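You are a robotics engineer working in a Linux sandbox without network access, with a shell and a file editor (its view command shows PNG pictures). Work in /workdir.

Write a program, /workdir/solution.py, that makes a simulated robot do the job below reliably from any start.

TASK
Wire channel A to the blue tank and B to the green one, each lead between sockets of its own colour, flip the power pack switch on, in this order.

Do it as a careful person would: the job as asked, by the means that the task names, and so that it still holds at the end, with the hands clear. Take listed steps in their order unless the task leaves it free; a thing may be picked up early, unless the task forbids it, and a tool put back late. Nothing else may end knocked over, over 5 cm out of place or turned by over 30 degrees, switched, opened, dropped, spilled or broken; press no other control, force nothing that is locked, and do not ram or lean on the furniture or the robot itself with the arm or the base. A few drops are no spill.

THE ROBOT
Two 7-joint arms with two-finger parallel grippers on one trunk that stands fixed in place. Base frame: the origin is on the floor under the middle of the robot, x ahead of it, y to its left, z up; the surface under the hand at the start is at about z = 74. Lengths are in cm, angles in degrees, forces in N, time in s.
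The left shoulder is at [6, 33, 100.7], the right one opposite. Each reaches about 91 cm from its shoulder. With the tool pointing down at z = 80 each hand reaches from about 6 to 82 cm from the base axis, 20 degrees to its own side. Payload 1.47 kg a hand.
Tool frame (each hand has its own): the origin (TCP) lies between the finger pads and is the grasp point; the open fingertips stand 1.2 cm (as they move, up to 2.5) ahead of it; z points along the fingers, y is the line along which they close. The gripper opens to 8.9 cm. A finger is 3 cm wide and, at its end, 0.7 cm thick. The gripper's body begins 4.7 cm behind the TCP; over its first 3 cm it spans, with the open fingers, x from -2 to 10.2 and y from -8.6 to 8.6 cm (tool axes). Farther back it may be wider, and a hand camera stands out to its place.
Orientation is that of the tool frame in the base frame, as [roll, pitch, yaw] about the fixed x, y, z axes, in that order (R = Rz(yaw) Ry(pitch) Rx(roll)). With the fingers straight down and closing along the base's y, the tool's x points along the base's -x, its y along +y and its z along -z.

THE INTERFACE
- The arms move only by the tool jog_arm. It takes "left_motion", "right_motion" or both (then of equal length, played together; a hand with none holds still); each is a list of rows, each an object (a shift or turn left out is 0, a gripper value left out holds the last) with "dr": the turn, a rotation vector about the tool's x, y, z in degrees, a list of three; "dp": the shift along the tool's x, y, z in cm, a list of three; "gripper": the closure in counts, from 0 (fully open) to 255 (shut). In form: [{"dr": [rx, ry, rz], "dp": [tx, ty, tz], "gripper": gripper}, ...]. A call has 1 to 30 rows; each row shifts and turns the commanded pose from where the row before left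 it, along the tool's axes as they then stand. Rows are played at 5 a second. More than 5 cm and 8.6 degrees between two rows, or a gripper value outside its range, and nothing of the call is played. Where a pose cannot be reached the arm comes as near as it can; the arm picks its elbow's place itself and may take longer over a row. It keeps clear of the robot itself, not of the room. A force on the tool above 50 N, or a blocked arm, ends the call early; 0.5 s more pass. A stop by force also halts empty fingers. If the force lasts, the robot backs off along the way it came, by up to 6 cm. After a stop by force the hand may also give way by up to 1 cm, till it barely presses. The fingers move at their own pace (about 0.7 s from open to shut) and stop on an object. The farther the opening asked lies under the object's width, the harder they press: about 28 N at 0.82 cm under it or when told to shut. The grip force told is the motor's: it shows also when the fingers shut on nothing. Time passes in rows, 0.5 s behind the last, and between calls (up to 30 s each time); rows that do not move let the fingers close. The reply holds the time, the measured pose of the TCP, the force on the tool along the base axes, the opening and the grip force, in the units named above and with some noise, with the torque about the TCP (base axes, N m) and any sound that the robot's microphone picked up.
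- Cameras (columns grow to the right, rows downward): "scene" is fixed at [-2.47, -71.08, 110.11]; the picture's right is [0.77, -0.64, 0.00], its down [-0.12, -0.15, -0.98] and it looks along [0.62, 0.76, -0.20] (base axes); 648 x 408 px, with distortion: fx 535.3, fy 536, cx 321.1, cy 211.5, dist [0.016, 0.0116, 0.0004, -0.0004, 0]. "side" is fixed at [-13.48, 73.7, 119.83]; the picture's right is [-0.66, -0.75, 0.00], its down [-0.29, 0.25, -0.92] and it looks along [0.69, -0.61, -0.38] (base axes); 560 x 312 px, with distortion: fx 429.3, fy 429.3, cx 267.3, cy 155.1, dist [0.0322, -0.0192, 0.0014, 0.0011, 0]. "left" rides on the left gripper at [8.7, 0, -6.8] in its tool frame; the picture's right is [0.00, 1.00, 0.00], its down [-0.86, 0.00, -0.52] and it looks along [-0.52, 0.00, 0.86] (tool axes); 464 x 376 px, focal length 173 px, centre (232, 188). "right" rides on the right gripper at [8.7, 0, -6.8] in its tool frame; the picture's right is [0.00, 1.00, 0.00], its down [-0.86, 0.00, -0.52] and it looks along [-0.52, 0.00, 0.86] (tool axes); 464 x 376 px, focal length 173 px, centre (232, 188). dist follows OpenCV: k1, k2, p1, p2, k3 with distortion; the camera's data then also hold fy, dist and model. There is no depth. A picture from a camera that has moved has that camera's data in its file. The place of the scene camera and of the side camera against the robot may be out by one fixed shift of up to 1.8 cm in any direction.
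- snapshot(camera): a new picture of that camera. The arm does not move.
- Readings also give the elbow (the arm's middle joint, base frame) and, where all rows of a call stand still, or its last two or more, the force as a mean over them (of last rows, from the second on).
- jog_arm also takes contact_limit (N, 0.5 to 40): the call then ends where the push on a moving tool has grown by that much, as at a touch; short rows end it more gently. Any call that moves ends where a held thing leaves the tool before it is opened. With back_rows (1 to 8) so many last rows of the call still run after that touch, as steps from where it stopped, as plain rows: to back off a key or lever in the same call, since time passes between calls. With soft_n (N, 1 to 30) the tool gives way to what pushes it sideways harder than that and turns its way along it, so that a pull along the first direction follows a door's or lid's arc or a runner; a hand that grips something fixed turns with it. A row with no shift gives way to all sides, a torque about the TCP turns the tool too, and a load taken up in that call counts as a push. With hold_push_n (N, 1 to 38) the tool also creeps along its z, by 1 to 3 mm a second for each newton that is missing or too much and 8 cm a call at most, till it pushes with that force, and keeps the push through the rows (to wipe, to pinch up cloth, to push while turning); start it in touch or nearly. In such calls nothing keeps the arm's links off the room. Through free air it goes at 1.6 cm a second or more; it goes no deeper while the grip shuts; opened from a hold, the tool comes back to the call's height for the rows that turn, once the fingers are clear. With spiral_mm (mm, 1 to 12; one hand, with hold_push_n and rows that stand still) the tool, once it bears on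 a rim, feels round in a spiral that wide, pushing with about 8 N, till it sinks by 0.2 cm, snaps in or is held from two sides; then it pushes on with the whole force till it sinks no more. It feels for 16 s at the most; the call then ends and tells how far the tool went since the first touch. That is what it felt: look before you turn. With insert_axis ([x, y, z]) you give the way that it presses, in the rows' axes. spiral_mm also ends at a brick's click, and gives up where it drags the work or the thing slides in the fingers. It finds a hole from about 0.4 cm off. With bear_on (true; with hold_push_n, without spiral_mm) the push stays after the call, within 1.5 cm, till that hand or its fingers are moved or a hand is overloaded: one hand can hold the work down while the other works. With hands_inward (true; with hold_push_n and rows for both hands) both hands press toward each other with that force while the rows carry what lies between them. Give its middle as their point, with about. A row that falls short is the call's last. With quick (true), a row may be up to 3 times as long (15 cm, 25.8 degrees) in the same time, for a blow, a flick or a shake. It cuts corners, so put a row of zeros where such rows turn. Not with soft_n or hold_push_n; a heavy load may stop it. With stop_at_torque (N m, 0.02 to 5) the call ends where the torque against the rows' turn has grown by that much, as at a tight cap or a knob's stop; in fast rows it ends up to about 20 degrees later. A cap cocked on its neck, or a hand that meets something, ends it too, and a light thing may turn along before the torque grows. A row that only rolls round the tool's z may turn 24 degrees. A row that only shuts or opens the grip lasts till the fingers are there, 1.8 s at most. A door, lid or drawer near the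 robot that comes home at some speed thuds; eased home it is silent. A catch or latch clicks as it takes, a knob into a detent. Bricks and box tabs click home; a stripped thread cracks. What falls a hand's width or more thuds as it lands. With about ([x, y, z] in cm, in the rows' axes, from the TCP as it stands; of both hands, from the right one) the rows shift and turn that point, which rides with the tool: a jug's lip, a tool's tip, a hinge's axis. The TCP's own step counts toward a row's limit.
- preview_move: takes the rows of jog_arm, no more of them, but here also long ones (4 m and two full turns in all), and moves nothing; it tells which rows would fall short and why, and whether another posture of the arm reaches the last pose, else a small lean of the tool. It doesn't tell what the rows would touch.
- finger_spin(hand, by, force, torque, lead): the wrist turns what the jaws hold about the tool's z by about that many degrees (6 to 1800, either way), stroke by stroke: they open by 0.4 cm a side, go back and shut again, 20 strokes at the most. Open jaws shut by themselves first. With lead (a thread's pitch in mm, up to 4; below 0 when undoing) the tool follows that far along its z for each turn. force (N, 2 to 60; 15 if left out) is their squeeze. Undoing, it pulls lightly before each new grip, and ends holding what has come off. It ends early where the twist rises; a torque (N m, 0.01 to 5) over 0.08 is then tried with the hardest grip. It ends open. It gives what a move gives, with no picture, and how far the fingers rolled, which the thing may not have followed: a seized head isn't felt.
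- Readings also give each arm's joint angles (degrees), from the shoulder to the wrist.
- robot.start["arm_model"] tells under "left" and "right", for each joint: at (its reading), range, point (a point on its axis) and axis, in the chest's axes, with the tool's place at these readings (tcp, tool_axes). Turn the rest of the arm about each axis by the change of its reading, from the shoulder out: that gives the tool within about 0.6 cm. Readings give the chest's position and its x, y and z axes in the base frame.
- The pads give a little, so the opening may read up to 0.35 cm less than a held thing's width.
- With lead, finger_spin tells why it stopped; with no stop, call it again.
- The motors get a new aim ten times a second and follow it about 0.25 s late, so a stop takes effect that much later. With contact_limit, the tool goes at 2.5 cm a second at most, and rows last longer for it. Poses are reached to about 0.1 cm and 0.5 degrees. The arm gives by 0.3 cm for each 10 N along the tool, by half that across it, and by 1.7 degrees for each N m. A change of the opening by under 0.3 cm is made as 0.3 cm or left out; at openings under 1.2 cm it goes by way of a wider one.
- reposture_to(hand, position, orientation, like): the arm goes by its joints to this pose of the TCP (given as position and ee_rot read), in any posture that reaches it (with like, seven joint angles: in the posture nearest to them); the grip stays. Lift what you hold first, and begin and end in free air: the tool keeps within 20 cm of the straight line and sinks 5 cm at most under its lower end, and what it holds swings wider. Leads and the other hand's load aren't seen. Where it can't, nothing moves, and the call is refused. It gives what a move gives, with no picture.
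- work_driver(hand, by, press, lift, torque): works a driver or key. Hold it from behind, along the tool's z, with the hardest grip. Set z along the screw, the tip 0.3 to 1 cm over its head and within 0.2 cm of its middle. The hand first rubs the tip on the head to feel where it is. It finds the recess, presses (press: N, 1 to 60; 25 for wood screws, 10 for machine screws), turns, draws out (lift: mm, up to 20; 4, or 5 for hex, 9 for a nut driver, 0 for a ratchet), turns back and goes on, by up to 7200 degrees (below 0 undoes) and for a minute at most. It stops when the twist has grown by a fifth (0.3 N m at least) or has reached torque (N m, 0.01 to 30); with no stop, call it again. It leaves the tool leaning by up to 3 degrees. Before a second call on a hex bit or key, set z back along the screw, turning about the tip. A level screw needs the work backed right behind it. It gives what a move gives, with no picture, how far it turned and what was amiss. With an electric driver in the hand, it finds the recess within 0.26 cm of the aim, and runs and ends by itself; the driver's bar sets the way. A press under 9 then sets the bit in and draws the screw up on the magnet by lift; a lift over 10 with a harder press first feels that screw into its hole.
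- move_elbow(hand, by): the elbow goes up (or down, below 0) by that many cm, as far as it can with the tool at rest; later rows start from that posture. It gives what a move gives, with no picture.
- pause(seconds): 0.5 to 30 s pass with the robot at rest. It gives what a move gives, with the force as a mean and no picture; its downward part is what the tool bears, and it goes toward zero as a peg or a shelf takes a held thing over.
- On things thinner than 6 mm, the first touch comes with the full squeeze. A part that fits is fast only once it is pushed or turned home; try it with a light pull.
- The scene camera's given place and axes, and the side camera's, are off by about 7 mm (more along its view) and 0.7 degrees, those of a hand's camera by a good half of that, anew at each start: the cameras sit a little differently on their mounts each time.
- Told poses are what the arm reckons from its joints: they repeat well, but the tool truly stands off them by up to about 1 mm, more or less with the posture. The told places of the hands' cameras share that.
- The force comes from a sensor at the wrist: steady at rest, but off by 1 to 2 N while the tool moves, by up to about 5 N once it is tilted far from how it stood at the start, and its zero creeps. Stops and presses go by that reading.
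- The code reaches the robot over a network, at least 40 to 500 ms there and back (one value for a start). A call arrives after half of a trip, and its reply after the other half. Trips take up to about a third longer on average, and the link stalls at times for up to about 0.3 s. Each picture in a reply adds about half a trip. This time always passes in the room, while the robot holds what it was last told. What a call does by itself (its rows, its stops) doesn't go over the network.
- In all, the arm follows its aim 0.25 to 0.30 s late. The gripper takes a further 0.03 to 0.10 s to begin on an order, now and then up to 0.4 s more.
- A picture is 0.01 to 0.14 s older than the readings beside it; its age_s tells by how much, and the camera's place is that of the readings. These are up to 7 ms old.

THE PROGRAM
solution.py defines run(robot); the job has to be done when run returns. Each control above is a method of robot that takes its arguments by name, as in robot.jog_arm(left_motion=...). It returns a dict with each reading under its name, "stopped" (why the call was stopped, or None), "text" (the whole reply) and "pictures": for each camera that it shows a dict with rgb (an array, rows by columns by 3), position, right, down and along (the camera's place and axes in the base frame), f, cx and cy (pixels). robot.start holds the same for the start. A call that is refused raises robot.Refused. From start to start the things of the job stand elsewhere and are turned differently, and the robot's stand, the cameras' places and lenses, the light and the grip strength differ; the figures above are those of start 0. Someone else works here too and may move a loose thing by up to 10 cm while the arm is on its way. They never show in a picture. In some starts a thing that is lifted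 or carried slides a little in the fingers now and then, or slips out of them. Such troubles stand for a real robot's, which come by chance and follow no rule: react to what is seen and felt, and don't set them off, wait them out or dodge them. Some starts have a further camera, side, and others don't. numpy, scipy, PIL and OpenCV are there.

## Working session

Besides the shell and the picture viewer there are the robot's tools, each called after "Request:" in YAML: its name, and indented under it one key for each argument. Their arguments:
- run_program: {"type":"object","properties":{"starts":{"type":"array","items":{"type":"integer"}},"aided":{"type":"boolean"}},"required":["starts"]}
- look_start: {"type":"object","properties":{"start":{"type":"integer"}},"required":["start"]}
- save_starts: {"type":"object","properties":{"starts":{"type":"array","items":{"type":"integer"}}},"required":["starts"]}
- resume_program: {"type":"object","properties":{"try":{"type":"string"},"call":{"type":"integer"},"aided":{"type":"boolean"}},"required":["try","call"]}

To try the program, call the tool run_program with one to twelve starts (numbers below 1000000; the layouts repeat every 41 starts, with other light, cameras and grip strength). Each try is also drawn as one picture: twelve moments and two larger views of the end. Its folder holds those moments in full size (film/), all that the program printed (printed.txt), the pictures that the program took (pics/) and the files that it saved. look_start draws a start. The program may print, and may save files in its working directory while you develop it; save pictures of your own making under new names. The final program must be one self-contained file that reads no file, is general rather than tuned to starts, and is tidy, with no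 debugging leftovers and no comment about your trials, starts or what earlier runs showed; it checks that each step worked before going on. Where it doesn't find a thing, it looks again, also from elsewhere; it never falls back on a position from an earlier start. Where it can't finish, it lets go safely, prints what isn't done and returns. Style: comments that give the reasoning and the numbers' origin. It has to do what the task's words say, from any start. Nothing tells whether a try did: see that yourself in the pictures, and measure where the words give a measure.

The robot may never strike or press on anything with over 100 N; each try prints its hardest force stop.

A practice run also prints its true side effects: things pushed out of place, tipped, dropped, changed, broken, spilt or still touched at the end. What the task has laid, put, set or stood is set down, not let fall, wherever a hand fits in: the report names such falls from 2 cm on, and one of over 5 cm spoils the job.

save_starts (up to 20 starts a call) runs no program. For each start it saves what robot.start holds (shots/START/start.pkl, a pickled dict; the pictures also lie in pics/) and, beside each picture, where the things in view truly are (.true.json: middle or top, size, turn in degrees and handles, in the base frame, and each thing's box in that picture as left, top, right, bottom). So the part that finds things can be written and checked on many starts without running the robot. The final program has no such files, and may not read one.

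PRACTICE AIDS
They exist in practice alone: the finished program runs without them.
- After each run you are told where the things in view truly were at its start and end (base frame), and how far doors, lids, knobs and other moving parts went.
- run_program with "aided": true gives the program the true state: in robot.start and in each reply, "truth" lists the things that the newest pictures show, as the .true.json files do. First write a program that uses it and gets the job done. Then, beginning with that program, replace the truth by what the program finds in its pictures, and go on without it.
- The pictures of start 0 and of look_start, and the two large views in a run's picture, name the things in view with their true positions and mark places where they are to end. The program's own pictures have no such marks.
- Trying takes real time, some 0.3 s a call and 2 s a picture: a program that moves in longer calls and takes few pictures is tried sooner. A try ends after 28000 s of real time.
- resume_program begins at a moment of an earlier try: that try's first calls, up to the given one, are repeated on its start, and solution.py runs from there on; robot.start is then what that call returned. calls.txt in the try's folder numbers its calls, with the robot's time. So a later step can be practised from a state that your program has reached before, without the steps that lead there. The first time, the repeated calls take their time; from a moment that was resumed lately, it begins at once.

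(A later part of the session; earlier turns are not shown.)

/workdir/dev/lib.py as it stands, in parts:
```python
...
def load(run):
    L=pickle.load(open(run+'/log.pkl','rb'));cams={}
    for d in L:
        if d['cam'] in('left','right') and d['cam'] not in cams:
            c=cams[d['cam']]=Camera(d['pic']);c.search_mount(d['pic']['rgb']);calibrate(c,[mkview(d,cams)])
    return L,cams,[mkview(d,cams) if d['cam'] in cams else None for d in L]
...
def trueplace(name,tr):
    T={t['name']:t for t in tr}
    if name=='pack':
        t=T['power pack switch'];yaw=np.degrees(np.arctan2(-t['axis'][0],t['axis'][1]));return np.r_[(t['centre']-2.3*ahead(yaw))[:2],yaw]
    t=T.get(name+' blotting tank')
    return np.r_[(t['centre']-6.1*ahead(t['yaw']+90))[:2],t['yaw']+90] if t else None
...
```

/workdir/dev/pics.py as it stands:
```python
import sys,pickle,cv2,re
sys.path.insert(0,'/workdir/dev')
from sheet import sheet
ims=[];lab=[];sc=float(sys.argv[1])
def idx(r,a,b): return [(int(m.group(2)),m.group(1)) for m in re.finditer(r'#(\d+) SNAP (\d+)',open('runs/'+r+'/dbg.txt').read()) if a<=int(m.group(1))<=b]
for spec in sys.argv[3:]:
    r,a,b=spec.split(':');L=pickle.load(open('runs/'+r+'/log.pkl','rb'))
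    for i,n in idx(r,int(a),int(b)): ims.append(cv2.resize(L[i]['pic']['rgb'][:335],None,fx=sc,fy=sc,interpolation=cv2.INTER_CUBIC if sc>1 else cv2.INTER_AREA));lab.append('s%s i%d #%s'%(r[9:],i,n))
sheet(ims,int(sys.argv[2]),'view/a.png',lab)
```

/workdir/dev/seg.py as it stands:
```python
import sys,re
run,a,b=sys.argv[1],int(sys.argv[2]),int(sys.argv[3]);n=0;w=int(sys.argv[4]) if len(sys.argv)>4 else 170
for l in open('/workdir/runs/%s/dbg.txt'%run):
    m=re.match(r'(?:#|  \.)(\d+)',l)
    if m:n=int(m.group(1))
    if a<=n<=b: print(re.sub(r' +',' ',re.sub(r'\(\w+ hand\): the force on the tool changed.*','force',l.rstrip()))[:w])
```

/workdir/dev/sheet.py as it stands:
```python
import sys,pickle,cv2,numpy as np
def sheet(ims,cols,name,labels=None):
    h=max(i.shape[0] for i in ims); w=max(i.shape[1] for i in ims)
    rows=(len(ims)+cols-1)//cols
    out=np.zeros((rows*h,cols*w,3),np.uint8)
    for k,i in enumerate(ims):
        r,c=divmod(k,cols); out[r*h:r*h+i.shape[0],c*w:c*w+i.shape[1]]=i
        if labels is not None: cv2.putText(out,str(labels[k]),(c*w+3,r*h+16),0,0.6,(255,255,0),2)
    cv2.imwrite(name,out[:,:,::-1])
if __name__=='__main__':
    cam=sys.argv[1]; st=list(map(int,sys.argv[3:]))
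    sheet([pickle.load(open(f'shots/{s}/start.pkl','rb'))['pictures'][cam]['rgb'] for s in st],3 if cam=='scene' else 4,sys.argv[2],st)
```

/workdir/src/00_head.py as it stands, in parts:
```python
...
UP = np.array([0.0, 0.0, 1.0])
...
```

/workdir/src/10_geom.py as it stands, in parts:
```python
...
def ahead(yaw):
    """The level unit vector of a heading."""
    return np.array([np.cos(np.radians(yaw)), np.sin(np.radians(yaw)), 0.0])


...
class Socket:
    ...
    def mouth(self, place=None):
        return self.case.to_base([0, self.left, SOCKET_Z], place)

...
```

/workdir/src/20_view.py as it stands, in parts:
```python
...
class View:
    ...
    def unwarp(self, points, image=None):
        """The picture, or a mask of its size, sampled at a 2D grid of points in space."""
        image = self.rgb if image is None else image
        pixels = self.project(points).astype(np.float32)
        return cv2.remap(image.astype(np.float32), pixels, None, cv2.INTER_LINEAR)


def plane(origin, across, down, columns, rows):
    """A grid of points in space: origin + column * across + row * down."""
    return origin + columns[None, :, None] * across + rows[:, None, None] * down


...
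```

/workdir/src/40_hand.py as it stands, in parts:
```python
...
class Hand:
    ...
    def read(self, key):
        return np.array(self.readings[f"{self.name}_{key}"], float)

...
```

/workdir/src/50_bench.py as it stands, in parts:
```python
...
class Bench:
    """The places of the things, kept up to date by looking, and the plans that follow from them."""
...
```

```bash
cd /workdir && python dev/pics.py 0.8 5 022_start0:11:85 022_start3:88:220 && python dev/seg.py 022_start0 11 70 200
```

```text
#11 t30/34 jog r wire/park/travel/move [35.95, -42.52, 102.42] [179.9, -10.2, 90.1] F [-0.2, -0.4, -0.3] op 8.88 [ 23 -38 -36 134 -12 80 -95]
== hooks [[<black [49.23 14.17] -87> <black [54.15 14.27] -88>] <blue [52.8 31.14 1.64]>] -> False
== hooks [[<red [32.79 18.17] -64> <red [37.28 20.39] -63>] <blue [52.8 31.14 1.64]>] -> False
>> fill [<black [54.15 14.27] -88> <blue black [52.8 31.14 1.64]>]
>> take [<black [54.15 14.27] -88>]
#12 t31/35 jog l plug_in/take/grip [47.3, 29.81, 94.49] [179.7, -9.8, -120.3] F [0.1, -0.1, 0.2] op 3.0 [ 64 -12 -61 126 -2 64 -116]
#13 t33/36 jog l take/find_plug/travel/move [54.15, 14.77, 89.95] [180.0, -10.0, -87.7] F [0.2, 0.1, 0.3] op 3.0 [ 70 18 -57 116 31 55 -91]
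#14 SNAP 6 left find_plug/observe
== observe [] -> [<red [32.58 18.5 ] -63> <red [37.05 20.79] -63> <black [49.36 14.38] -88> <black [54.28 14.51] -87> <black [40.25 10.58] 105> <black [35.37 9.33] 104>]
== plan_grip [<black [54.28 14.51] -87>] -> <grip [ 54.27 14.75 74.42 -86.81 10. 0. ] 2.0 False None>
#15 t36/40 jog l take/travel/move [53.83, 14.7, 90.01] [-169.7, -0.1, -87.2] F [0.0, -0.1, -0.1] op 3.0 [ 86 15 -66 123 14 42 -75]
#16 t37/41 jog l plug_in/take/move [53.79, 14.78, 81.87] [-170.0, 0.1, -86.7] F [0.2, -0.1, -0.2] op 3.0 [ 74 25 -52 126 29 32 -84]
#17 SNAP 7 left take/observe
== observe [] -> [<red [37.06 20.57] -63> <black [49.28 14.12] -87> <black [54.23 14.22] -88> <black [40.19 10.47] 105>]
== plan_grip [<black [54.23 14.22] -88>] -> <grip [ 54.22 14.47 74.42 -87.61 10. 0. ] 2.0 False None>
#18 t39/44 jog l plug_in/take/grip [53.78, 14.75, 81.92] [-170.0, 0.0, -86.7] F [0.0, -0.3, 0.2] op 2.0 [ 74 25 -52 126 29 32 -84]
#19 t41/45 jog l plug_in/take/move [53.79, 14.44, 79.35] [-170.1, 0.1, -87.7] F [0.2, -0.3, 0.1] op 2.0 [ 70 28 -47 126 32 29 -87]
 .20 [ 54.22 14.43 74.42 -87.7 9.9 -0. ] F [ 0.2 -0.1 0.3]
#21 t44/47 jog l plug_in/take/grip [53.83, 14.4, 76.98] [-170.0, 0.0, -87.7] F [1.1, -0.1, 2.1] op 1.24 [ 68 32 -44 125 37 27 -91]
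== take -> <grip [ 54.26 14.42 74.52 -87.7 10. -0. ] 2.0 False [0.2 0. 2.41]>
>> set_down [<black [54.23 14.22] -88> <grip [ 54.26 14.42 74.52 -87.7 10. -0. ] 2.0 False [0.2 0. 2.41]>]
== free_spot [<black [54.23 14.22] -88> [ 54.26 14.42 74.52 -87.7 10. -0. ] -87.70] -> [49. 7.42 74.6 ]
== plan_route [<grip [ 54.26 14.42 74.52 -87.7 10. -0. ] 2.0 False [0.2 0. 2.41]> [ 54.26 14.42 74.52 -87.7 10. -0. ] [ 48.88 10.42 79.3 -87.7 10. 0. ]] -> [[ 54.26 14.42 79.3 -87.7 10. 0. ] [ 48.88 1
#22 t54/66 jog l set_down/carry/move [48.57, 7.39, 76.98] [-170.1, 0.0, -87.7] F [-0.1, 0.0, 0.0] op 1.24 [ 80 30 -46 128 34 26 -78]
#23 t55/67 jog l set_down/release/grip [48.55, 7.39, 76.96] [-170.1, 0.0, -87.7] F [0.0, 0.0, 0.0] op 2.0 [ 80 30 -46 128 34 26 -78]
 .24 [ 48.66 7.33 76.05 -87.7 10. -0. ] F [ 0.3 -0.3 0.2]
== set_down -> None
>> take [<black [49. 7.41] -88>]
#25 t57/69 jog l take/rise/move [48.29, 7.4, 89.89] [-170.1, 0.0, -87.7] F [0.3, -0.2, -0.1] op 2.0 [103 13 -72 126 10 42 -62]
#26 t58/70 jog l plug_in/take/grip [48.31, 7.39, 89.9] [-170.1, 0.0, -87.7] F [0.2, -0.2, -0.3] op 3.0 [103 13 -72 126 10 42 -62]
#27 t59/71 jog l take/find_plug/travel/move [48.98, 7.81, 89.99] [180.0, -10.2, -87.7] F [-0.1, -0.5, 0.2] op 3.0 [ 86 13 -62 121 27 50 -79]
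#28 SNAP 8 left find_plug/observe
== observe [] -> [<red [44.34 -9.05] 79> <red [32.54 18.43] -63> <black [49.45 11.95] -62> <black [49.03 7.37] -89> <black [40.11 10.42] 106> <black [35.3 9.1] 106>]
== plan_grip [<black [49.03 7.37] -89>] -> <grip [ 49.03 7.62 74.12 -89. 0. 0. ] 3.0 False None>
#29 t62/75 jog l take/travel/move [49.07, 7.66, 90.01] [179.9, 0.3, -88.8] F [0.0, -0.1, 0.2] op 3.0 [ 88 20 -62 115 20 57 -73]
#30 t64/76 jog l plug_in/take/move [49.06, 7.59, 81.58] [180.0, 0.1, -89.2] F [0.3, -0.3, -0.1] op 3.0 [ 81 29 -53 119 32 47 -81]
#31 SNAP 9 left take/observe
== observe [] -> [<black [49.32 12.34] -66> <black [49.03 7.26] -90> <black [40.21 10.33] 105> <black [35.31 9.18] 106>]
== plan_grip [<black [49.03 7.26] -90>] -> <grip [ 49.03 7.51 74.38 -90.33 0. 10. ] 3.0 True None>
#32 t66/78 jog l plug_in/take/grip [49.02, 7.56, 81.59] [180.0, 0.1, -89.2] F [0.0, 0.0, 0.2] op 3.0 [ 81 29 -53 119 32 47 -81]
#33 t67/80 jog l plug_in/take/move [48.97, 7.94, 79.4] [-179.7, -10.2, -90.4] F [0.1, -0.3, 0.4] op 3.0 [ 72 26 -45 124 44 40 -95]
#34 t70/82 jog l take/nudge/nudge [49.03, 7.92, 77.17] [-179.6, -10.1, -90.4] F [-0.1, -0.3, 1.2] op 3.0 [ 69 29 -42 124 48 38 -98] stopped in row 7 force
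 .34 [ 49.04 7.48 74.71 -90.33 0.39 10.1 ] F [-0.1 -0.3 1.2]
#35 t71/84 jog l plug_in/take/grip [49.04, 7.95, 77.22] [-179.8, -10.3, -90.4] F [-0.6, -0.2, 3.8] op 1.24 [ 69 29 -42 124 48 38 -98]
== take -> <grip [ 49.05 7.5 74.76 -90.36 0.2 10.3 ] 3.0 True [0.21 0. 2.7 ]>
== plan_approach [<grip [ 49.05 7.5 74.76 -90.36 0.2 10.3 ] 3.0 True [0.21 0. 2.7 ]> <blue black [52.8 31.14 1.64]>] -> [[-7.3 0. 0.5] 0]
== plan_route [<grip [ 49.05 7.5 74.76 -90.36 0.2 10.3 ] 3.0 True [0.21 0. 2.7 ]> [ 49.05 7.5 74.76 -90.36 0.2 10.3 ] [41.89 36.83 79.48 1.64 0. 10. ]] -> [[ 49.05 7.5 79.3 -90.36 0.2 10.3 ] [41.89 36
#36 t87/118 jog l plug_in/aim/carry/move [41.46, 36.84, 81.88] [180.0, -9.8, 1.6] F [0.1, -0.4, -0.2] op 1.24 [ 42 -16 -54 158 -28 24 15]
#37 SNAP 10 left fill/plug_in/aim
 true in hand [-0.24 0.06 2.48] 90
== align [<blue black [52.9 31.11 1.64]>] -> True
== slide_in_hand [<grip [ 49.05 7.5 74.76 -90.36 0.2 10.3 ] 3.0 True [0.21 0. 2.7 ]>] -> -0.62
#38 t91/126 jog l fill/plug_in/aim/move [47.98, 36.97, 82.01] [-179.7, -10.1, 1.6] F [-0.3, -0.3, -0.5] op 1.24 [ 62 2 -67 147 6 22 -8]
>> set_down [<black [49.03 7.26] -90> <grip [ 49.05 7.5 74.76 -90.36 0.2 10.3 ] 3.0 True [0.21 0. 2.7 ]>]
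== free_spot [<black [49.03 7.26] -90> [48.42 37. 79.55 1.65 0.3 10.1 ] 1.65] -> [41. 44. 74.6]
== plan_route [<grip [ 49.05 7.5 74.76 -90.36 0.2 10.3 ] 3.0 True [0.21 0. 2.7 ]> [48.42 37. 79.55 1.65 0.3 10.1 ] [38. 43.91 79.3 1.65 0.2 10.3 ]] -> [[48.42 37. 79.55 1.65 0.3 10.1 ] [38. 43.91 79.3
#39 t102/148 jog l set_down/carry/move [40.7, 43.92, 77.38] [179.9, -10.3, 1.7] F [-0.6, -1.2, 2.4] op 1.24 [ 79 -6 -101 159 -12 10 -9] stopped in row 8 force
#40 t102/150 jog l plug_in/set_down/move [40.67, 43.93, 77.35] [179.9, -10.3, 1.7] F [-0.7, -1.3, 2.6] op 1.24 [ 79 -6 -101 159 -12 10 -9]
#41 t104/151 jog l set_down/release/grip [40.51, 43.91, 77.26] [179.9, -10.3, 1.7] F [-0.1, 0.0, -0.2] op 3.0 [ 79 -6 -101 159 -12 10 -9]
 .42 [40.74 43.97 76.3 1.7 0. 10.3 ] F [-0.2 -0.2 -0.4]
== set_down -> None
>> take [<black [41.12 43.94] 2>]
#43 t106/153 jog l take/rise/move [40.28, 43.91, 89.86] [-180.0, -10.4, 1.6] F [0.3, 0.1, 0.1] op 3.0 [ 28 -32 -47 153 -30 44 6]
#44 t107/153 jog l plug_in/take/grip [40.27, 43.93, 89.88] [-180.0, -10.3, 1.6] F [0.2, 0.1, -0.4] op 3.0 [ 28 -32 -47 153 -30 44 6]
#45 t108/154 jog l take/find_plug/travel/move [40.71, 43.89, 90.0] [179.9, -10.2, 1.6] F [0.1, -0.3, -0.1] op 3.0 [ 28 -32 -48 152 -30 44 5]
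#46 SNAP 11 left find_plug/observe
== observe [] -> [<red [32.63 18.03] -66> <red [37.16 20.27] -65> <black [40.99 43.63] 11> <black [35.37 9.03] 108>]
== plan_grip [<black [40.99 43.63] 11>] -> <grip [41.97 43.81 74.12 10.75 0. 0. ] 3.0 False None>
#47 t110/157 jog l take/travel/move [41.96, 43.78, 89.99] [-179.8, 0.3, 11.1] F [0.2, 0.0, -0.3] op 3.0 [ 36 -20 -51 141 -19 54 10]
#48 t112/158 jog l plug_in/take/move [42.0, 43.9, 81.62] [179.8, 0.2, 10.5] F [-0.1, 0.0, -0.1] op 3.0 [ 42 -4 -60 147 -5 35 -3]
#49 SNAP 12 left take/observe
== observe [] -> [<black [40.94 43.66] 11>]
== plan_grip [<black [40.94 43.66] 11>] -> <grip [42.9 44.04 74.12 10.84 0. 0. ] 3.0 False None>
#50 t113/160 jog l plug_in/take/grip [42.03, 43.88, 81.65] [179.8, 0.1, 10.5] F [0.2, 0.0, -0.2] op 3.0 [ 42 -4 -60 147 -5 35 -2]
#51 t115/161 jog l plug_in/take/move [42.91, 44.09, 79.13] [-179.9, -0.2, 11.0] F [0.2, 0.0, -0.2] op 3.0 [ 45 7 -60 146 13 30 -15]
 .52 [42.85 43.94 74.12 11. 0.1 0.3 ] F [ 0. 0. -0.2]
#53 t118/163 jog l plug_in/take/grip [42.85, 43.92, 76.62] [-179.9, -0.3, 11.0] F [0.1, 0.1, -0.2] op 1.2 [ 39 14 -52 146 24 27 -23]
== take -> <grip [42.86 43.93 74.12 11. 0.1 0.3 ] 3.0 False [-1.94 -0. 2.01]>
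>> set_down [<black [40.94 43.66] 11> <grip [42.86 43.93 74.12 11. 0.1 0.3 ] 3.0 False [-1.94 -0. 2.01]>]
== free_spot [<black [40.94 43.66] 11> [42.86 43.93 74.12 11. 0.1 0.3 ] 11.00] -> [36. 37.93 74.6 ]
== plan_route [<grip [42.86 43.93 74.12 11. 0.1 0.3 ] 3.0 False [-1.94 -0. 2.01]> [42.86 43.93 74.12 11. 0.1 0.3 ] [33.06 37.35 79.3 11. 0.1 0.3 ]] -> [[42.86 43.93 79.3 11. 0.1 0.3 ] [33.06 37.35 79.
#54 t132/189 jog l set_down/carry/move [35.95, 37.94, 76.93] [-179.9, -0.3, 11.0] F [0.9, 0.9, 1.8] op 1.2 [ 44 -9 -58 162 -20 23 16] stopped in row 8 force
#55 t133/193 jog l plug_in/set_down/move [35.93, 37.93, 76.93] [-179.9, -0.2, 11.0] F [0.4, -0.2, 1.3] op 1.2 [ 44 -9 -58 162 -20 23 16] stopped in row 1 force
#56 t134/196 jog l set_down/release/grip [35.85, 37.98, 76.93] [-179.9, -0.2, 11.0] F [0.2, 0.0, -0.1] op 3.0 [ 44 -9 -58 163 -20 23 16]
 .57 [35.84 37.9 75.92 11. 0. 0.3 ] F [ 0.1 -0.1 0.1]
== set_down -> None
>> take [<black [35.94 37.94] 11>]
#58 t136/199 jog l take/rise/move [35.84, 37.89, 89.95] [180.0, -0.4, 11.0] F [0.4, 0.1, 0.0] op 3.0 [ 32 -37 -40 154 -28 58 24]
#59 t137/200 jog l plug_in/take/grip [35.86, 37.88, 89.95] [180.0, -0.2, 11.0] F [0.4, 0.0, -0.4] op 3.0 [ 32 -37 -40 154 -27 59 24]
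#60 t138/200 jog l take/find_plug/travel/move [35.57, 37.85, 90.03] [-179.9, -10.1, 11.0] F [0.3, -0.2, -0.3] op 3.0 [ 26 -46 -36 163 -35 52 28]
#61 SNAP 13 left find_plug/observe
== observe [] -> [<red [32.7 18.11] -65> <red [37.19 20.31] -65> <black [34.19 36.74] 9> <black [40.24 10.47] 105> <black [35.37 9.14] 104>]
== plan_grip [<black [34.19 36.74] 9>] -> <grip [32.42 36.46 74.12 8.77 0. 0. ] 2.0 False None>
#62 t141/204 jog l take/travel/move [32.41, 36.47, 90.02] [179.7, 0.0, 8.5] F [-0.2, 0.2, 0.1] op 3.0 [ 29 -46 -36 160 -28 63 24]
#63 t142/205 jog l plug_in/take/move [32.3, 36.56, 81.59] [-179.9, 0.4, 9.0] F [0.3, 0.0, -0.2] op 3.0 [ 31 -31 -45 167 -34 42 25]
#64 SNAP 14 left take/observe
== observe [] -> [<red [32.66 18.11] -64> <red [37.18 20.31] -64> <black [34.09 36.71] 8>]
== plan_grip [<black [34.09 36.71] 8>] -> <grip [32.31 36.45 74.12 8.31 0. 0. ] 2.0 False None>
#65 t145/207 jog l plug_in/take/grip [32.33, 36.55, 81.63] [-179.9, 0.3, 9.0] F [-0.1, 0.1, 0.0] op 2.0 [ 30 -31 -45 167 -34 42 25]
#66 t146/208 jog l plug_in/take/move [32.38, 36.44, 79.06] [-179.5, 0.0, 8.5] F [0.2, -0.1, -0.1] op 2.0 [ 32 -24 -48 168 -34 33 25]
 .67 [32.29 36.43 74.12 8. 0.2 0.2 ] F [0. 0. 0.]
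#68 t150/212 jog l plug_in/take/grip [32.26, 36.43, 76.61] [-179.8, -0.2, 8.0] F [0.1, 0.0, -0.1] op 1.2 [ 35 -16 -52 169 -32 24 23]
== take -> <grip [32.27 36.44 74.11 8. 0.2 0.2 ] 2.0 False [ 1.85 -0. 2.02]>
>> set_down [<black [34.09 36.71] 8> <grip [32.27 36.44 74.11 8. 0.2 0.2 ] 2.0 False [ 1.85 -0. 2.02]>]
== free_spot [<black [34.09 36.71] 8> [32.27 36.44 74.11 8. 0.2 0.2 ] 8.00] -> [38. 42.44 74.6 ]
== plan_route [<grip [32.27 36.44 74.11 8. 0.2 0.2 ] 2.0 False [ 1.85 -0. 2.02]> [32.27 36.44 74.11 8. 0.2 0.2 ] [35.03 42.02 79.3 8. 0.2 0.2 ]] -> [[32.27 36.44 79.3 8. 0.2 0.2 ] [35.03 42.02 79.3 8.
#69 t160/234 jog l set_down/carry/move [38.06, 42.41, 76.69] [-179.8, -0.3, 8.0] F [0.1, -0.1, -0.4] op 1.2 [ 58 1 -74 157 2 22 -10]
#70 t161/236 jog l set_down/release/grip [37.97, 42.48, 76.71] [-179.8, -0.3, 8.5] F [0.2, -0.2, 0.0] op 1.96 [ 58 1 -75 157 1 22 -9]
```

View /workdir/view/a.png

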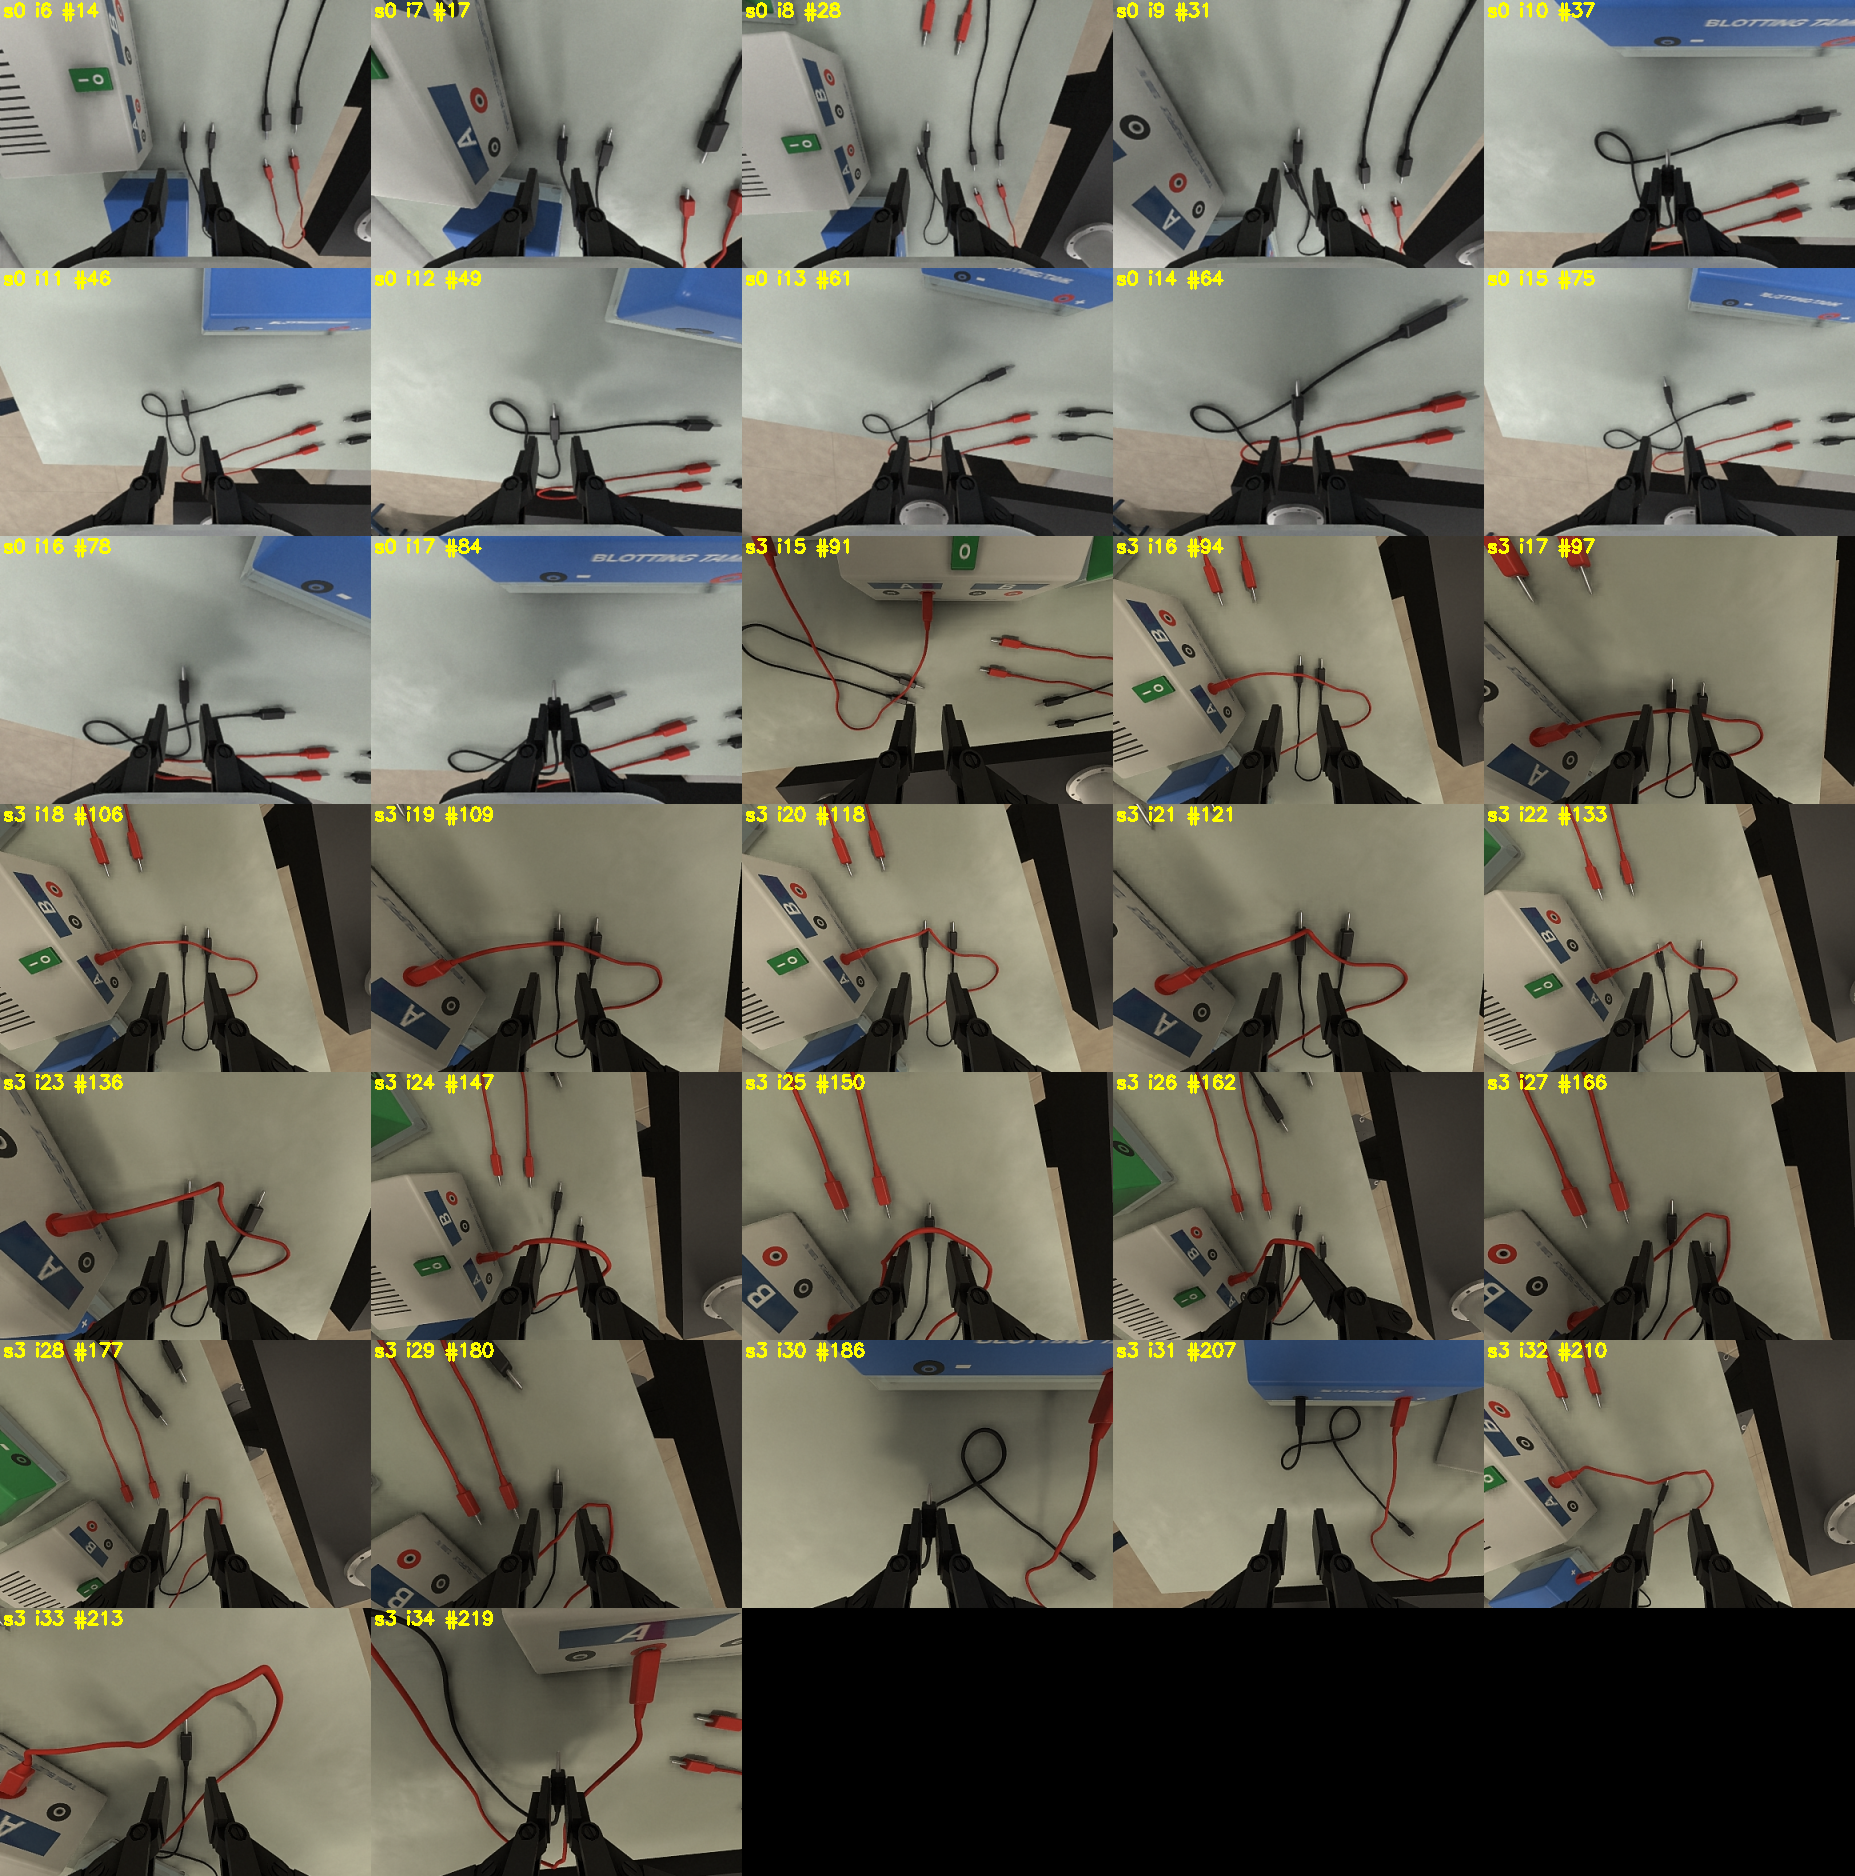

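```bash
cd /workdir && python dev/seg.py 022_start3 98 172 175 | grep -E '^#|^ \.|plan_grip' | grep -v SNAP | sed -E 's/\[ *-?[0-9]+ +-?[0-9]+ +-?[0-9]+ +-?[0-9]+ +-?[0-9]+ +-?[0-9]+ +-?[0-9]+\]//' | awk 'NR>24' | head -64; python dev/seg.py 022_start3 214 240 170 | grep -E 'align|slide|true|==.take|find_cases'; grep -E 'enter pin' runs/022_start3/dbg.txt | sed -n '22,50p' | cut -c1-100
```

```text
#120 t183/277 jog l plug_in/take/move [41.04, 8.73, 81.63] [179.9, 0.2, -121.5] F [0.6, 0.2, -0.4] op 3.0 
== plan_grip [<black [40.13 7.07] -120>] -> <grip [ 39.12 5.34 74.42 -120.44 0. 0. ] 3.0 False None>
#122 t185/278 jog l plug_in/take/grip [41.02, 8.73, 81.64] [179.9, 0.1, -121.5] F [0.6, 0.1, -0.4] op 3.0 
#123 t187/281 jog l plug_in/take/move [39.14, 5.34, 79.39] [179.9, 0.2, -120.5] F [0.5, 0.4, -0.2] op 3.0 
#124 t189/287 jog l take/nudge/nudge [39.27, 5.15, 77.44] [-179.9, 0.2, -120.5] F [1.9, -0.1, 2.0] op 3.04  stopped in row 7 force
 .124 [ 39.28 5.16 74.94 -120.5 0.1 -0.2 ] F [ 1.9 -0.1 2. ]
#125 t191/294 jog l plug_in/take/grip [39.19, 5.16, 77.33] [-179.7, 0.0, -120.7] F [3.7, -3.0, 0.2] op 1.25 
#126 t197/315 jog l set_down/carry/move [38.16, 4.88, 81.98] [-179.2, -0.1, -120.3] F [3.0, 0.2, -0.6] op 0.33  stopped in row 4 force
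#127 t199/322 jog l plug_in/set_down/move [38.59, 4.8, 78.4] [-178.5, -0.1, -120.1] F [3.1, 0.1, 0.7] op 0.33  stopped in row 2 force
#128 t200/324 jog l set_down/release/grip [38.44, 4.86, 78.29] [-178.5, -0.1, -120.1] F [0.5, 0.4, -0.5] op 3.0 
 .129 [ 38.46 4.8 77.32 -120.1 1.5 0.1 ] F [ 0.7 0.5 -0.7]
#130 t202/327 jog l take/rise/move [38.45, 4.84, 90.06] [-178.6, 0.0, -120.1] F [0.3, 0.4, -0.2] op 3.0 
#131 t203/327 jog l plug_in/take/grip [38.48, 4.84, 90.04] [-178.7, 0.0, -120.1] F [0.4, 0.5, -0.4] op 3.0 
#132 t204/328 jog l take/find_plug/travel/move [38.89, 5.16, 89.97] [-179.9, -10.4, -120.0] F [0.3, 0.5, -0.3] op 3.0 
== plan_grip [<black [41.85 6.77] -108>] -> <grip [ 42.4 8.49 74.12 -107.92 0. 0. ] 3.0 False None>
#134 t206/330 jog l take/travel/move [42.39, 8.47, 89.98] [180.0, 0.4, -108.1] F [0.2, 0.7, 0.0] op 3.0 
#135 t208/332 jog l plug_in/take/move [42.36, 8.39, 81.7] [180.0, -0.1, -107.9] F [0.7, 0.3, -0.3] op 3.0 
== plan_grip [<black [41.97 6.89] -109>] -> <grip [ 42.57 8.59 74.12 -109.33 0. 0. ] 3.0 False None>
#137 t209/333 jog l plug_in/take/grip [42.37, 8.4, 81.7] [180.0, -0.1, -107.9] F [0.7, 0.4, -0.3] op 3.0 
#138 t211/334 jog l plug_in/take/move [42.61, 8.71, 79.08] [179.9, -0.1, -109.4] F [0.5, 0.1, -0.3] op 3.0 
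 .139 [ 42.56 8.52 74.12 -109.4 -0.1 0.1 ] F [ 0.3 0.8 -0.4]
#140 t214/336 jog l plug_in/take/grip [42.56, 8.52, 76.63] [179.9, -0.1, -109.4] F [0.3, 0.6, -0.3] op 1.19 
#141 t224/371 jog l set_down/carry/move [37.04, 0.46, 76.7] [180.0, 0.0, -109.5] F [1.1, 1.1, -0.2] op 1.19 
#142 t225/375 jog l set_down/release/grip [37.04, 0.48, 76.7] [180.0, 0.0, -109.4] F [0.9, 1.0, -0.1] op 2.97 
 .143 [ 36.99 0.51 75.72 -109.4 0. 0.1 ] F [ 0.6 1. -0.8]
#144 t227/381 jog l take/rise/move [37.09, 0.6, 89.85] [-180.0, 0.0, -109.2] F [2.3, 1.9, -3.0] op 3.0 
#145 t228/383 jog l plug_in/take/grip [37.05, 0.48, 89.92] [179.9, 0.1, -109.4] F [2.0, 1.6, -2.7] op 3.0 
#146 t229/385 jog l take/find_plug/travel/move [37.22, 0.83, 89.99] [179.9, -10.0, -109.2] F [2.5, 2.0, -3.5] op 3.0 
== plan_grip [<black [36.52 -1.13] -117>] -> <grip [ 36.63 -0.9 74.38 -117.44 0. 10. ] 3.0 True None>
#148 t232/393 jog l take/travel/move [36.92, -0.26, 89.74] [179.9, -9.6, -117.2] F [5.1, 4.5, -5.4] op 3.0 
#149 t233/396 jog l plug_in/take/move [36.67, -0.82, 82.13] [-179.7, -10.3, -117.8] F [0.2, 0.4, -0.6] op 3.0 
== plan_grip [<black [36.52 -1.15] -116>] -> <grip [ 35.63 -2.94 74.12 -116.33 0. 0. ] 3.0 False None>
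#151 t235/402 jog l plug_in/take/grip [36.67, -0.82, 82.14] [-179.7, -10.3, -117.8] F [0.3, 0.4, -0.7] op 3.0 
#152 t237/407 jog l plug_in/take/move [35.86, -2.83, 79.16] [-179.7, -0.1, -116.1] F [4.7, 3.7, 0.4] op 3.0 
 .153 [ 35.72 -2.79 74.18 -115.8 0.3 -0.1 ] F [5.3 5.4 1.6]
#154 t240/415 jog l plug_in/take/grip [35.36, -3.04, 76.57] [-179.9, -0.1, -116.4] F [0.8, 0.9, -0.6] op 1.19 
#155 t247/437 jog l set_down/carry/move [34.24, -3.95, 80.14] [-179.8, 0.3, -115.9] F [2.5, 2.3, -0.7] op 1.19  stopped in row 5 force
#156 t249/444 jog l plug_in/set_down/move [34.52, -3.84, 76.7] [-179.6, 0.3, -115.5] F [5.4, 4.6, 1.0] op 1.19 
#157 t251/451 jog l set_down/release/grip [34.62, -3.77, 76.74] [-179.3, 0.5, -115.1] F [2.4, 1.9, 0.0] op 3.04 
 .158 [ 34.28 -3.87 75.62 -116. 0.4 -0.3 ] F [ 3.1 2.6 -0.2]
#159 t253/457 jog l take/rise/move [34.64, -3.35, 89.51] [-179.9, 1.0, -115.2] F [10.0, 8.6, -8.4] op 3.04 
#160 t253/459 jog l plug_in/take/grip [34.64, -3.37, 89.53] [-180.0, 1.2, -115.2] F [10.0, 8.3, -8.3] op 3.04 
#161 t254/462 jog l take/find_plug/travel/move [34.77, -3.47, 89.97] [-179.9, -9.9, -115.2] F [10.3, 9.0, -8.5] op 3.04 
== plan_grip [<black [35.8 -1.71] -119>] -> <grip [ 35.92 -1.5 74.38 -119.26 0. 10. ] 3.0 True None>
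#163 t258/473 jog l take/travel/move [35.66, -1.85, 90.36] [-179.8, -10.8, -120.3] F [1.1, 0.6, -1.0] op 3.04 
#164 t258/475 rep l fill/plug_in/take/travel [36.11, -1.15, 89.98] [-179.9, -10.1, -119.4] F [0.5, 0.2, -0.4] op 3.04 
#165 t260/477 jog l plug_in/take/move [36.2, -1.11, 81.82] [179.9, -10.0, -118.9] F [0.4, 0.3, -0.6] op 3.0 
== plan_grip [<black [35.74 -1.88] -120>] -> <grip [ 34.72 -3.61 74.12 -120.45 0. 0. ] 2.0 False None>
#167 t262/479 jog l plug_in/take/grip [36.18, -1.12, 81.86] [-180.0, -10.0, -118.9] F [0.3, 0.2, -0.6] op 2.01 
#168 t264/480 jog l plug_in/take/move [34.7, -3.6, 79.11] [179.8, 0.2, -120.5] F [0.9, 0.6, -0.5] op 2.01 
 .169 [ 34.77 -3.57 74.09 -120.5 -0.2 -0.2 ] F [ 0.5 0.3 -0.5]
#170 t267/487 jog l plug_in/take/grip [34.77, -3.58, 76.59] [179.8, 0.2, -120.5] F [0.5, 0.3, -0.5] op 1.19 
#171 t274/507 jog l set_down/carry/move [33.0, -6.53, 76.68] [179.8, 0.2, -120.5] F [0.5, 0.4, -0.6] op 1.19 
#172 t275/508 jog l set_down/release/grip [33.0, -6.56, 76.69] [179.8, 0.2, -120.5] F [0.5, 0.4, -0.5] op 2.01 
== take -> <grip [ 38.05 11.55 74.44 -135.75 -0.3 10. ] 2.0 True [0.28 0. 2.38]>
 true in hand [0.33 0.06 2.44] 90
== align [<A black [50.73 -0.04 -8.15]>] -> False
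== find_cases [[] [<pack [49.74 -1.26 -3.95]>]] -> True
== align [<A black [49.96 -1.27 -3.55]>] -> True
== take -> <grip [ 31.89 2.77 74.36 -71.82 -0.1 10. ] 3.0 True [0.25 0. 2.3 ]>
 true in hand [0.08 0.11 2.08] 101
== align [<A black [49.94 -1.22 -3.35]>] -> True
== slide_in_hand [<grip [ 31.89 2.77 74.36 -71.82 -0.1 10. ] 3.0 True [0.25 0. 2.3 ]>] -> -0.34
  .243 enter pin [-0.12 -0.08 -0.01] F [-4.5  0.9  1.6] M [2. 5. 1.] [-3.2  0.1 10. ] g 27.5 in 0.22
  .244 enter pin [-0.12 -0.1  -0.07] F [-8.1  0.4  2.3] M [3. 1. 0.] [-3.4  0.2  9.7] g 27.5 in 0.22
  .248 enter pin [-0.23 -0.01 -0.26] F [-0.1 -0.  -0.2] M [-1. -2.  0.] [-3.2  0.  10. ] g 27.6 in 0
  .249 enter pin [-0.11 -0.   -0.29] F [-2.8  0.5  0.1] M [-1. -3.  0.] [-3.2  0.1  9.9] g 27.8 in 0
  .250 enter pin [-0.11 -0.04 -0.36] F [-7.   0.4  0.6] M [-4. -4. -2.] [-3.5  0.3  9.4] g 27.6 in 0
  .254 enter pin [-0.09 -0.04  0.31] F [ 0.  -0.3  0. ] M [ 4. -1.  2.] [-3.3  0.1  9.8] g 28.1 in 0
  .255 enter pin [-0.1  -0.05  0.26] F [-5.2  0.6  1.3] M [ 6. -8.  3.] [-3.4  0.2  9.6] g 28.0 in 0
  .256 enter pin [-0.12 -0.07  0.2 ] F [-9.   1.1  3. ] M [  1. -10.   2.] [-3.5 -0.1  9.5] g 27.9 i
  .260 enter pin [-0.11  0.14 -0.02] F [-1.4  0.3  0.2] M [-1. -5.  1.] [-3.4  0.  10.2] g 28.4 in 0
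  .261 enter pin [-0.11  0.14 -0.02] F [-4.1  0.   1. ] M [-0. -7.  1.] [-3.5  0.  10.1] g 27.7 in 0
  .262 enter pin [-0.11  0.12 -0.08] F [-8.1  0.8  2. ] M [-3. -8.  0.] [-3.6  0.1  9.9] g 27.4 in 0
  .266 enter pin [-0.13 -0.19 -0.02] F [-0.2  0.2 -0.1] M [-3. -4. -2.] [-3.3  0.   9.8] g 28.1 in 0
  .267 enter pin [-0.12 -0.18 -0.02] F [-4.   1.4  0.2] M [-6. -6. -3.] [-3.3  0.1  9.6] g 28.0 in 0
  .268 enter pin [-0.1  -0.23 -0.11] F [-7.7  1.   1.6] M [-6. -8. -3.] [-3.5  0.1  9.5] g 28.0 in 0
  .272 enter pin [-0.13 -0.   -0.49] F [ 0.  -0.1  0. ] M [ 1.  1. -1.] [-3.3  0.   9.8] g 28.2 in 0
  .273 enter pin [-0.   -0.   -0.59] F [-2.6  0.1 -0.8] M [ 1.  1. -1.] [-3.3  0.1  9.6] g 28.3 in 0
  .274 enter pin [ 0.23 -0.02 -0.7 ] F [-2.  -1.2 -2.7] M [ 4.  3. -2.] [-3.4  0.   9.6] g 27.6 in 0
  .275 enter pin [ 0.23 -0.03 -0.71] F [-6.9  0.2 -0.1] M [ 3. -1. -1.] [-3.5  0.2  9.4] g 27.9 in 0
  .279 enter pin [-0.12 -0.02  0.49] F [ 0.3 -0.1  0.3] M [ 1.  8. -1.] [-3.3  0.   9.8] g 27.6 in 0
  .280 enter pin [-0.1  -0.04  0.44] F [-3.9  0.9  0.8] M [-0.  1. -0.] [-3.4  0.1  9.7] g 28.0 in 0
  .281 enter pin [-0.1  -0.04  0.43] F [-7.6  1.   1.2] M [-1.  0. -1.] [-3.5  0.2  9.5] g 28.1 in 0
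  .303 enter pin [-0.2   0.06  0.02] F [-2.8  1.   0.6] M [-6.  1. -2.] [-3.5  0.1  9.8] g 28.0 in 0
  .304 enter pin [-0.19  0.03 -0.02] F [-6.6  0.9  1.6] M [-1. -3. -0.] [-3.6  0.2  9.7] g 28.2 in 0
  .308 enter pin [-0.17 -0.1  -0.23] F [-0.5  0.3  0.1] M [-3.  8. -2.] [-3.5  0.   9.9] g 28.0 in 0
  .309 enter pin [-0.17 -0.11 -0.27] F [-4.4  1.   1.2] M [-4.  9. -3.] [-3.5  0.1  9.7] g 28.4 in 0
  .310 enter pin [-0.18 -0.13 -0.35] F [-9.3  1.   2.7] M [-6.  3. -4.] [-3.7  0.2  9.5] g 27.4 in 0
  .314 enter pin [-0.14 -0.06  0.27] F [-2.1  0.7 -0.2] M [-2.  0.  1.] [-3.5  0.1  9.8] g 27.5 in 0
  .315 enter pin [-0.15 -0.08  0.23] F [-7.   1.4  1.6] M [-1.  1.  1.] [-3.5  0.1  9.7] g 27.8 in 0
  .319 enter pin [-0.17  0.22  0.07] F [-1.4  0.1 -0.3] M [-2.  3. -0.] [-3.5  0.   9.9] g 27.3 in 0
```

```bash
cd /workdir && cat > dev/vee.py <<'E'
exec(open('/workdir/dev/lib.py').read())
ims=[];lab=[]
def vee(a,b,arm=20,out=7):
    p,q=(s.mouth()-out*ahead(s.case.place[2]) for s in(a,b));d=q-p;n=np.cross(d,UP)/np.linalg.norm(d);n*=-np.sign(n[0])
    return np.array([a.mouth(),p,(p+q)/2+n*np.sqrt(max(arm**2-d@d/4,0)),q,b.mouth()])
for run in sorted(sum((glob.glob('runs/'+a+'*') if '_' not in a else ['runs/'+a] for a in sys.argv[2:]),[])):
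    L,cams,V=load(run);b=Bench();k=0;last=None
    for i,(d,v) in enumerate(zip(L,V)):
        tr=d.get('truth') or []
        for c in b.cases:
            try: p=trueplace(c.name,tr)
            except KeyError: p=None
            if p is not None: c.place=p
        if d['tag']=='check' and L[i-1]['tag']=='aim':
            k+=1
            if str(k) not in sys.argv[1]: continue
            side=int(d['cam']=='right');t=b.tanks[side];m=(t.place+b.pack.place)/2
            xs=m[0]+np.arange(6,-36,-.12);ys=m[1]+np.arange(27,-27,-.12)
            im=np.ascontiguousarray(v.unwarp(plane(np.array([0,0,74.8]),ahead(90),ahead(0),ys,xs)).astype(np.uint8))
            for s in t.sockets:
                o=[q for q in b.pack.sockets if q.name=='AB'[side] and q.colour==s.colour][0]
                P=vee(s,o);cv2.polylines(im,[np.c_[(ys[0]-P[:,1])/.12,(xs[0]-P[:,0])/.12].astype(np.int32)],False,(255,150,0) if s.colour=='red' else (0,120,255),1)
            ims.append(im);lab.append('%s k%d'%(run[5:],k))
sheet(ims,4,'view/a.png',lab)
E
python dev/vee.py 25678 022
```

```text
(no output)
```

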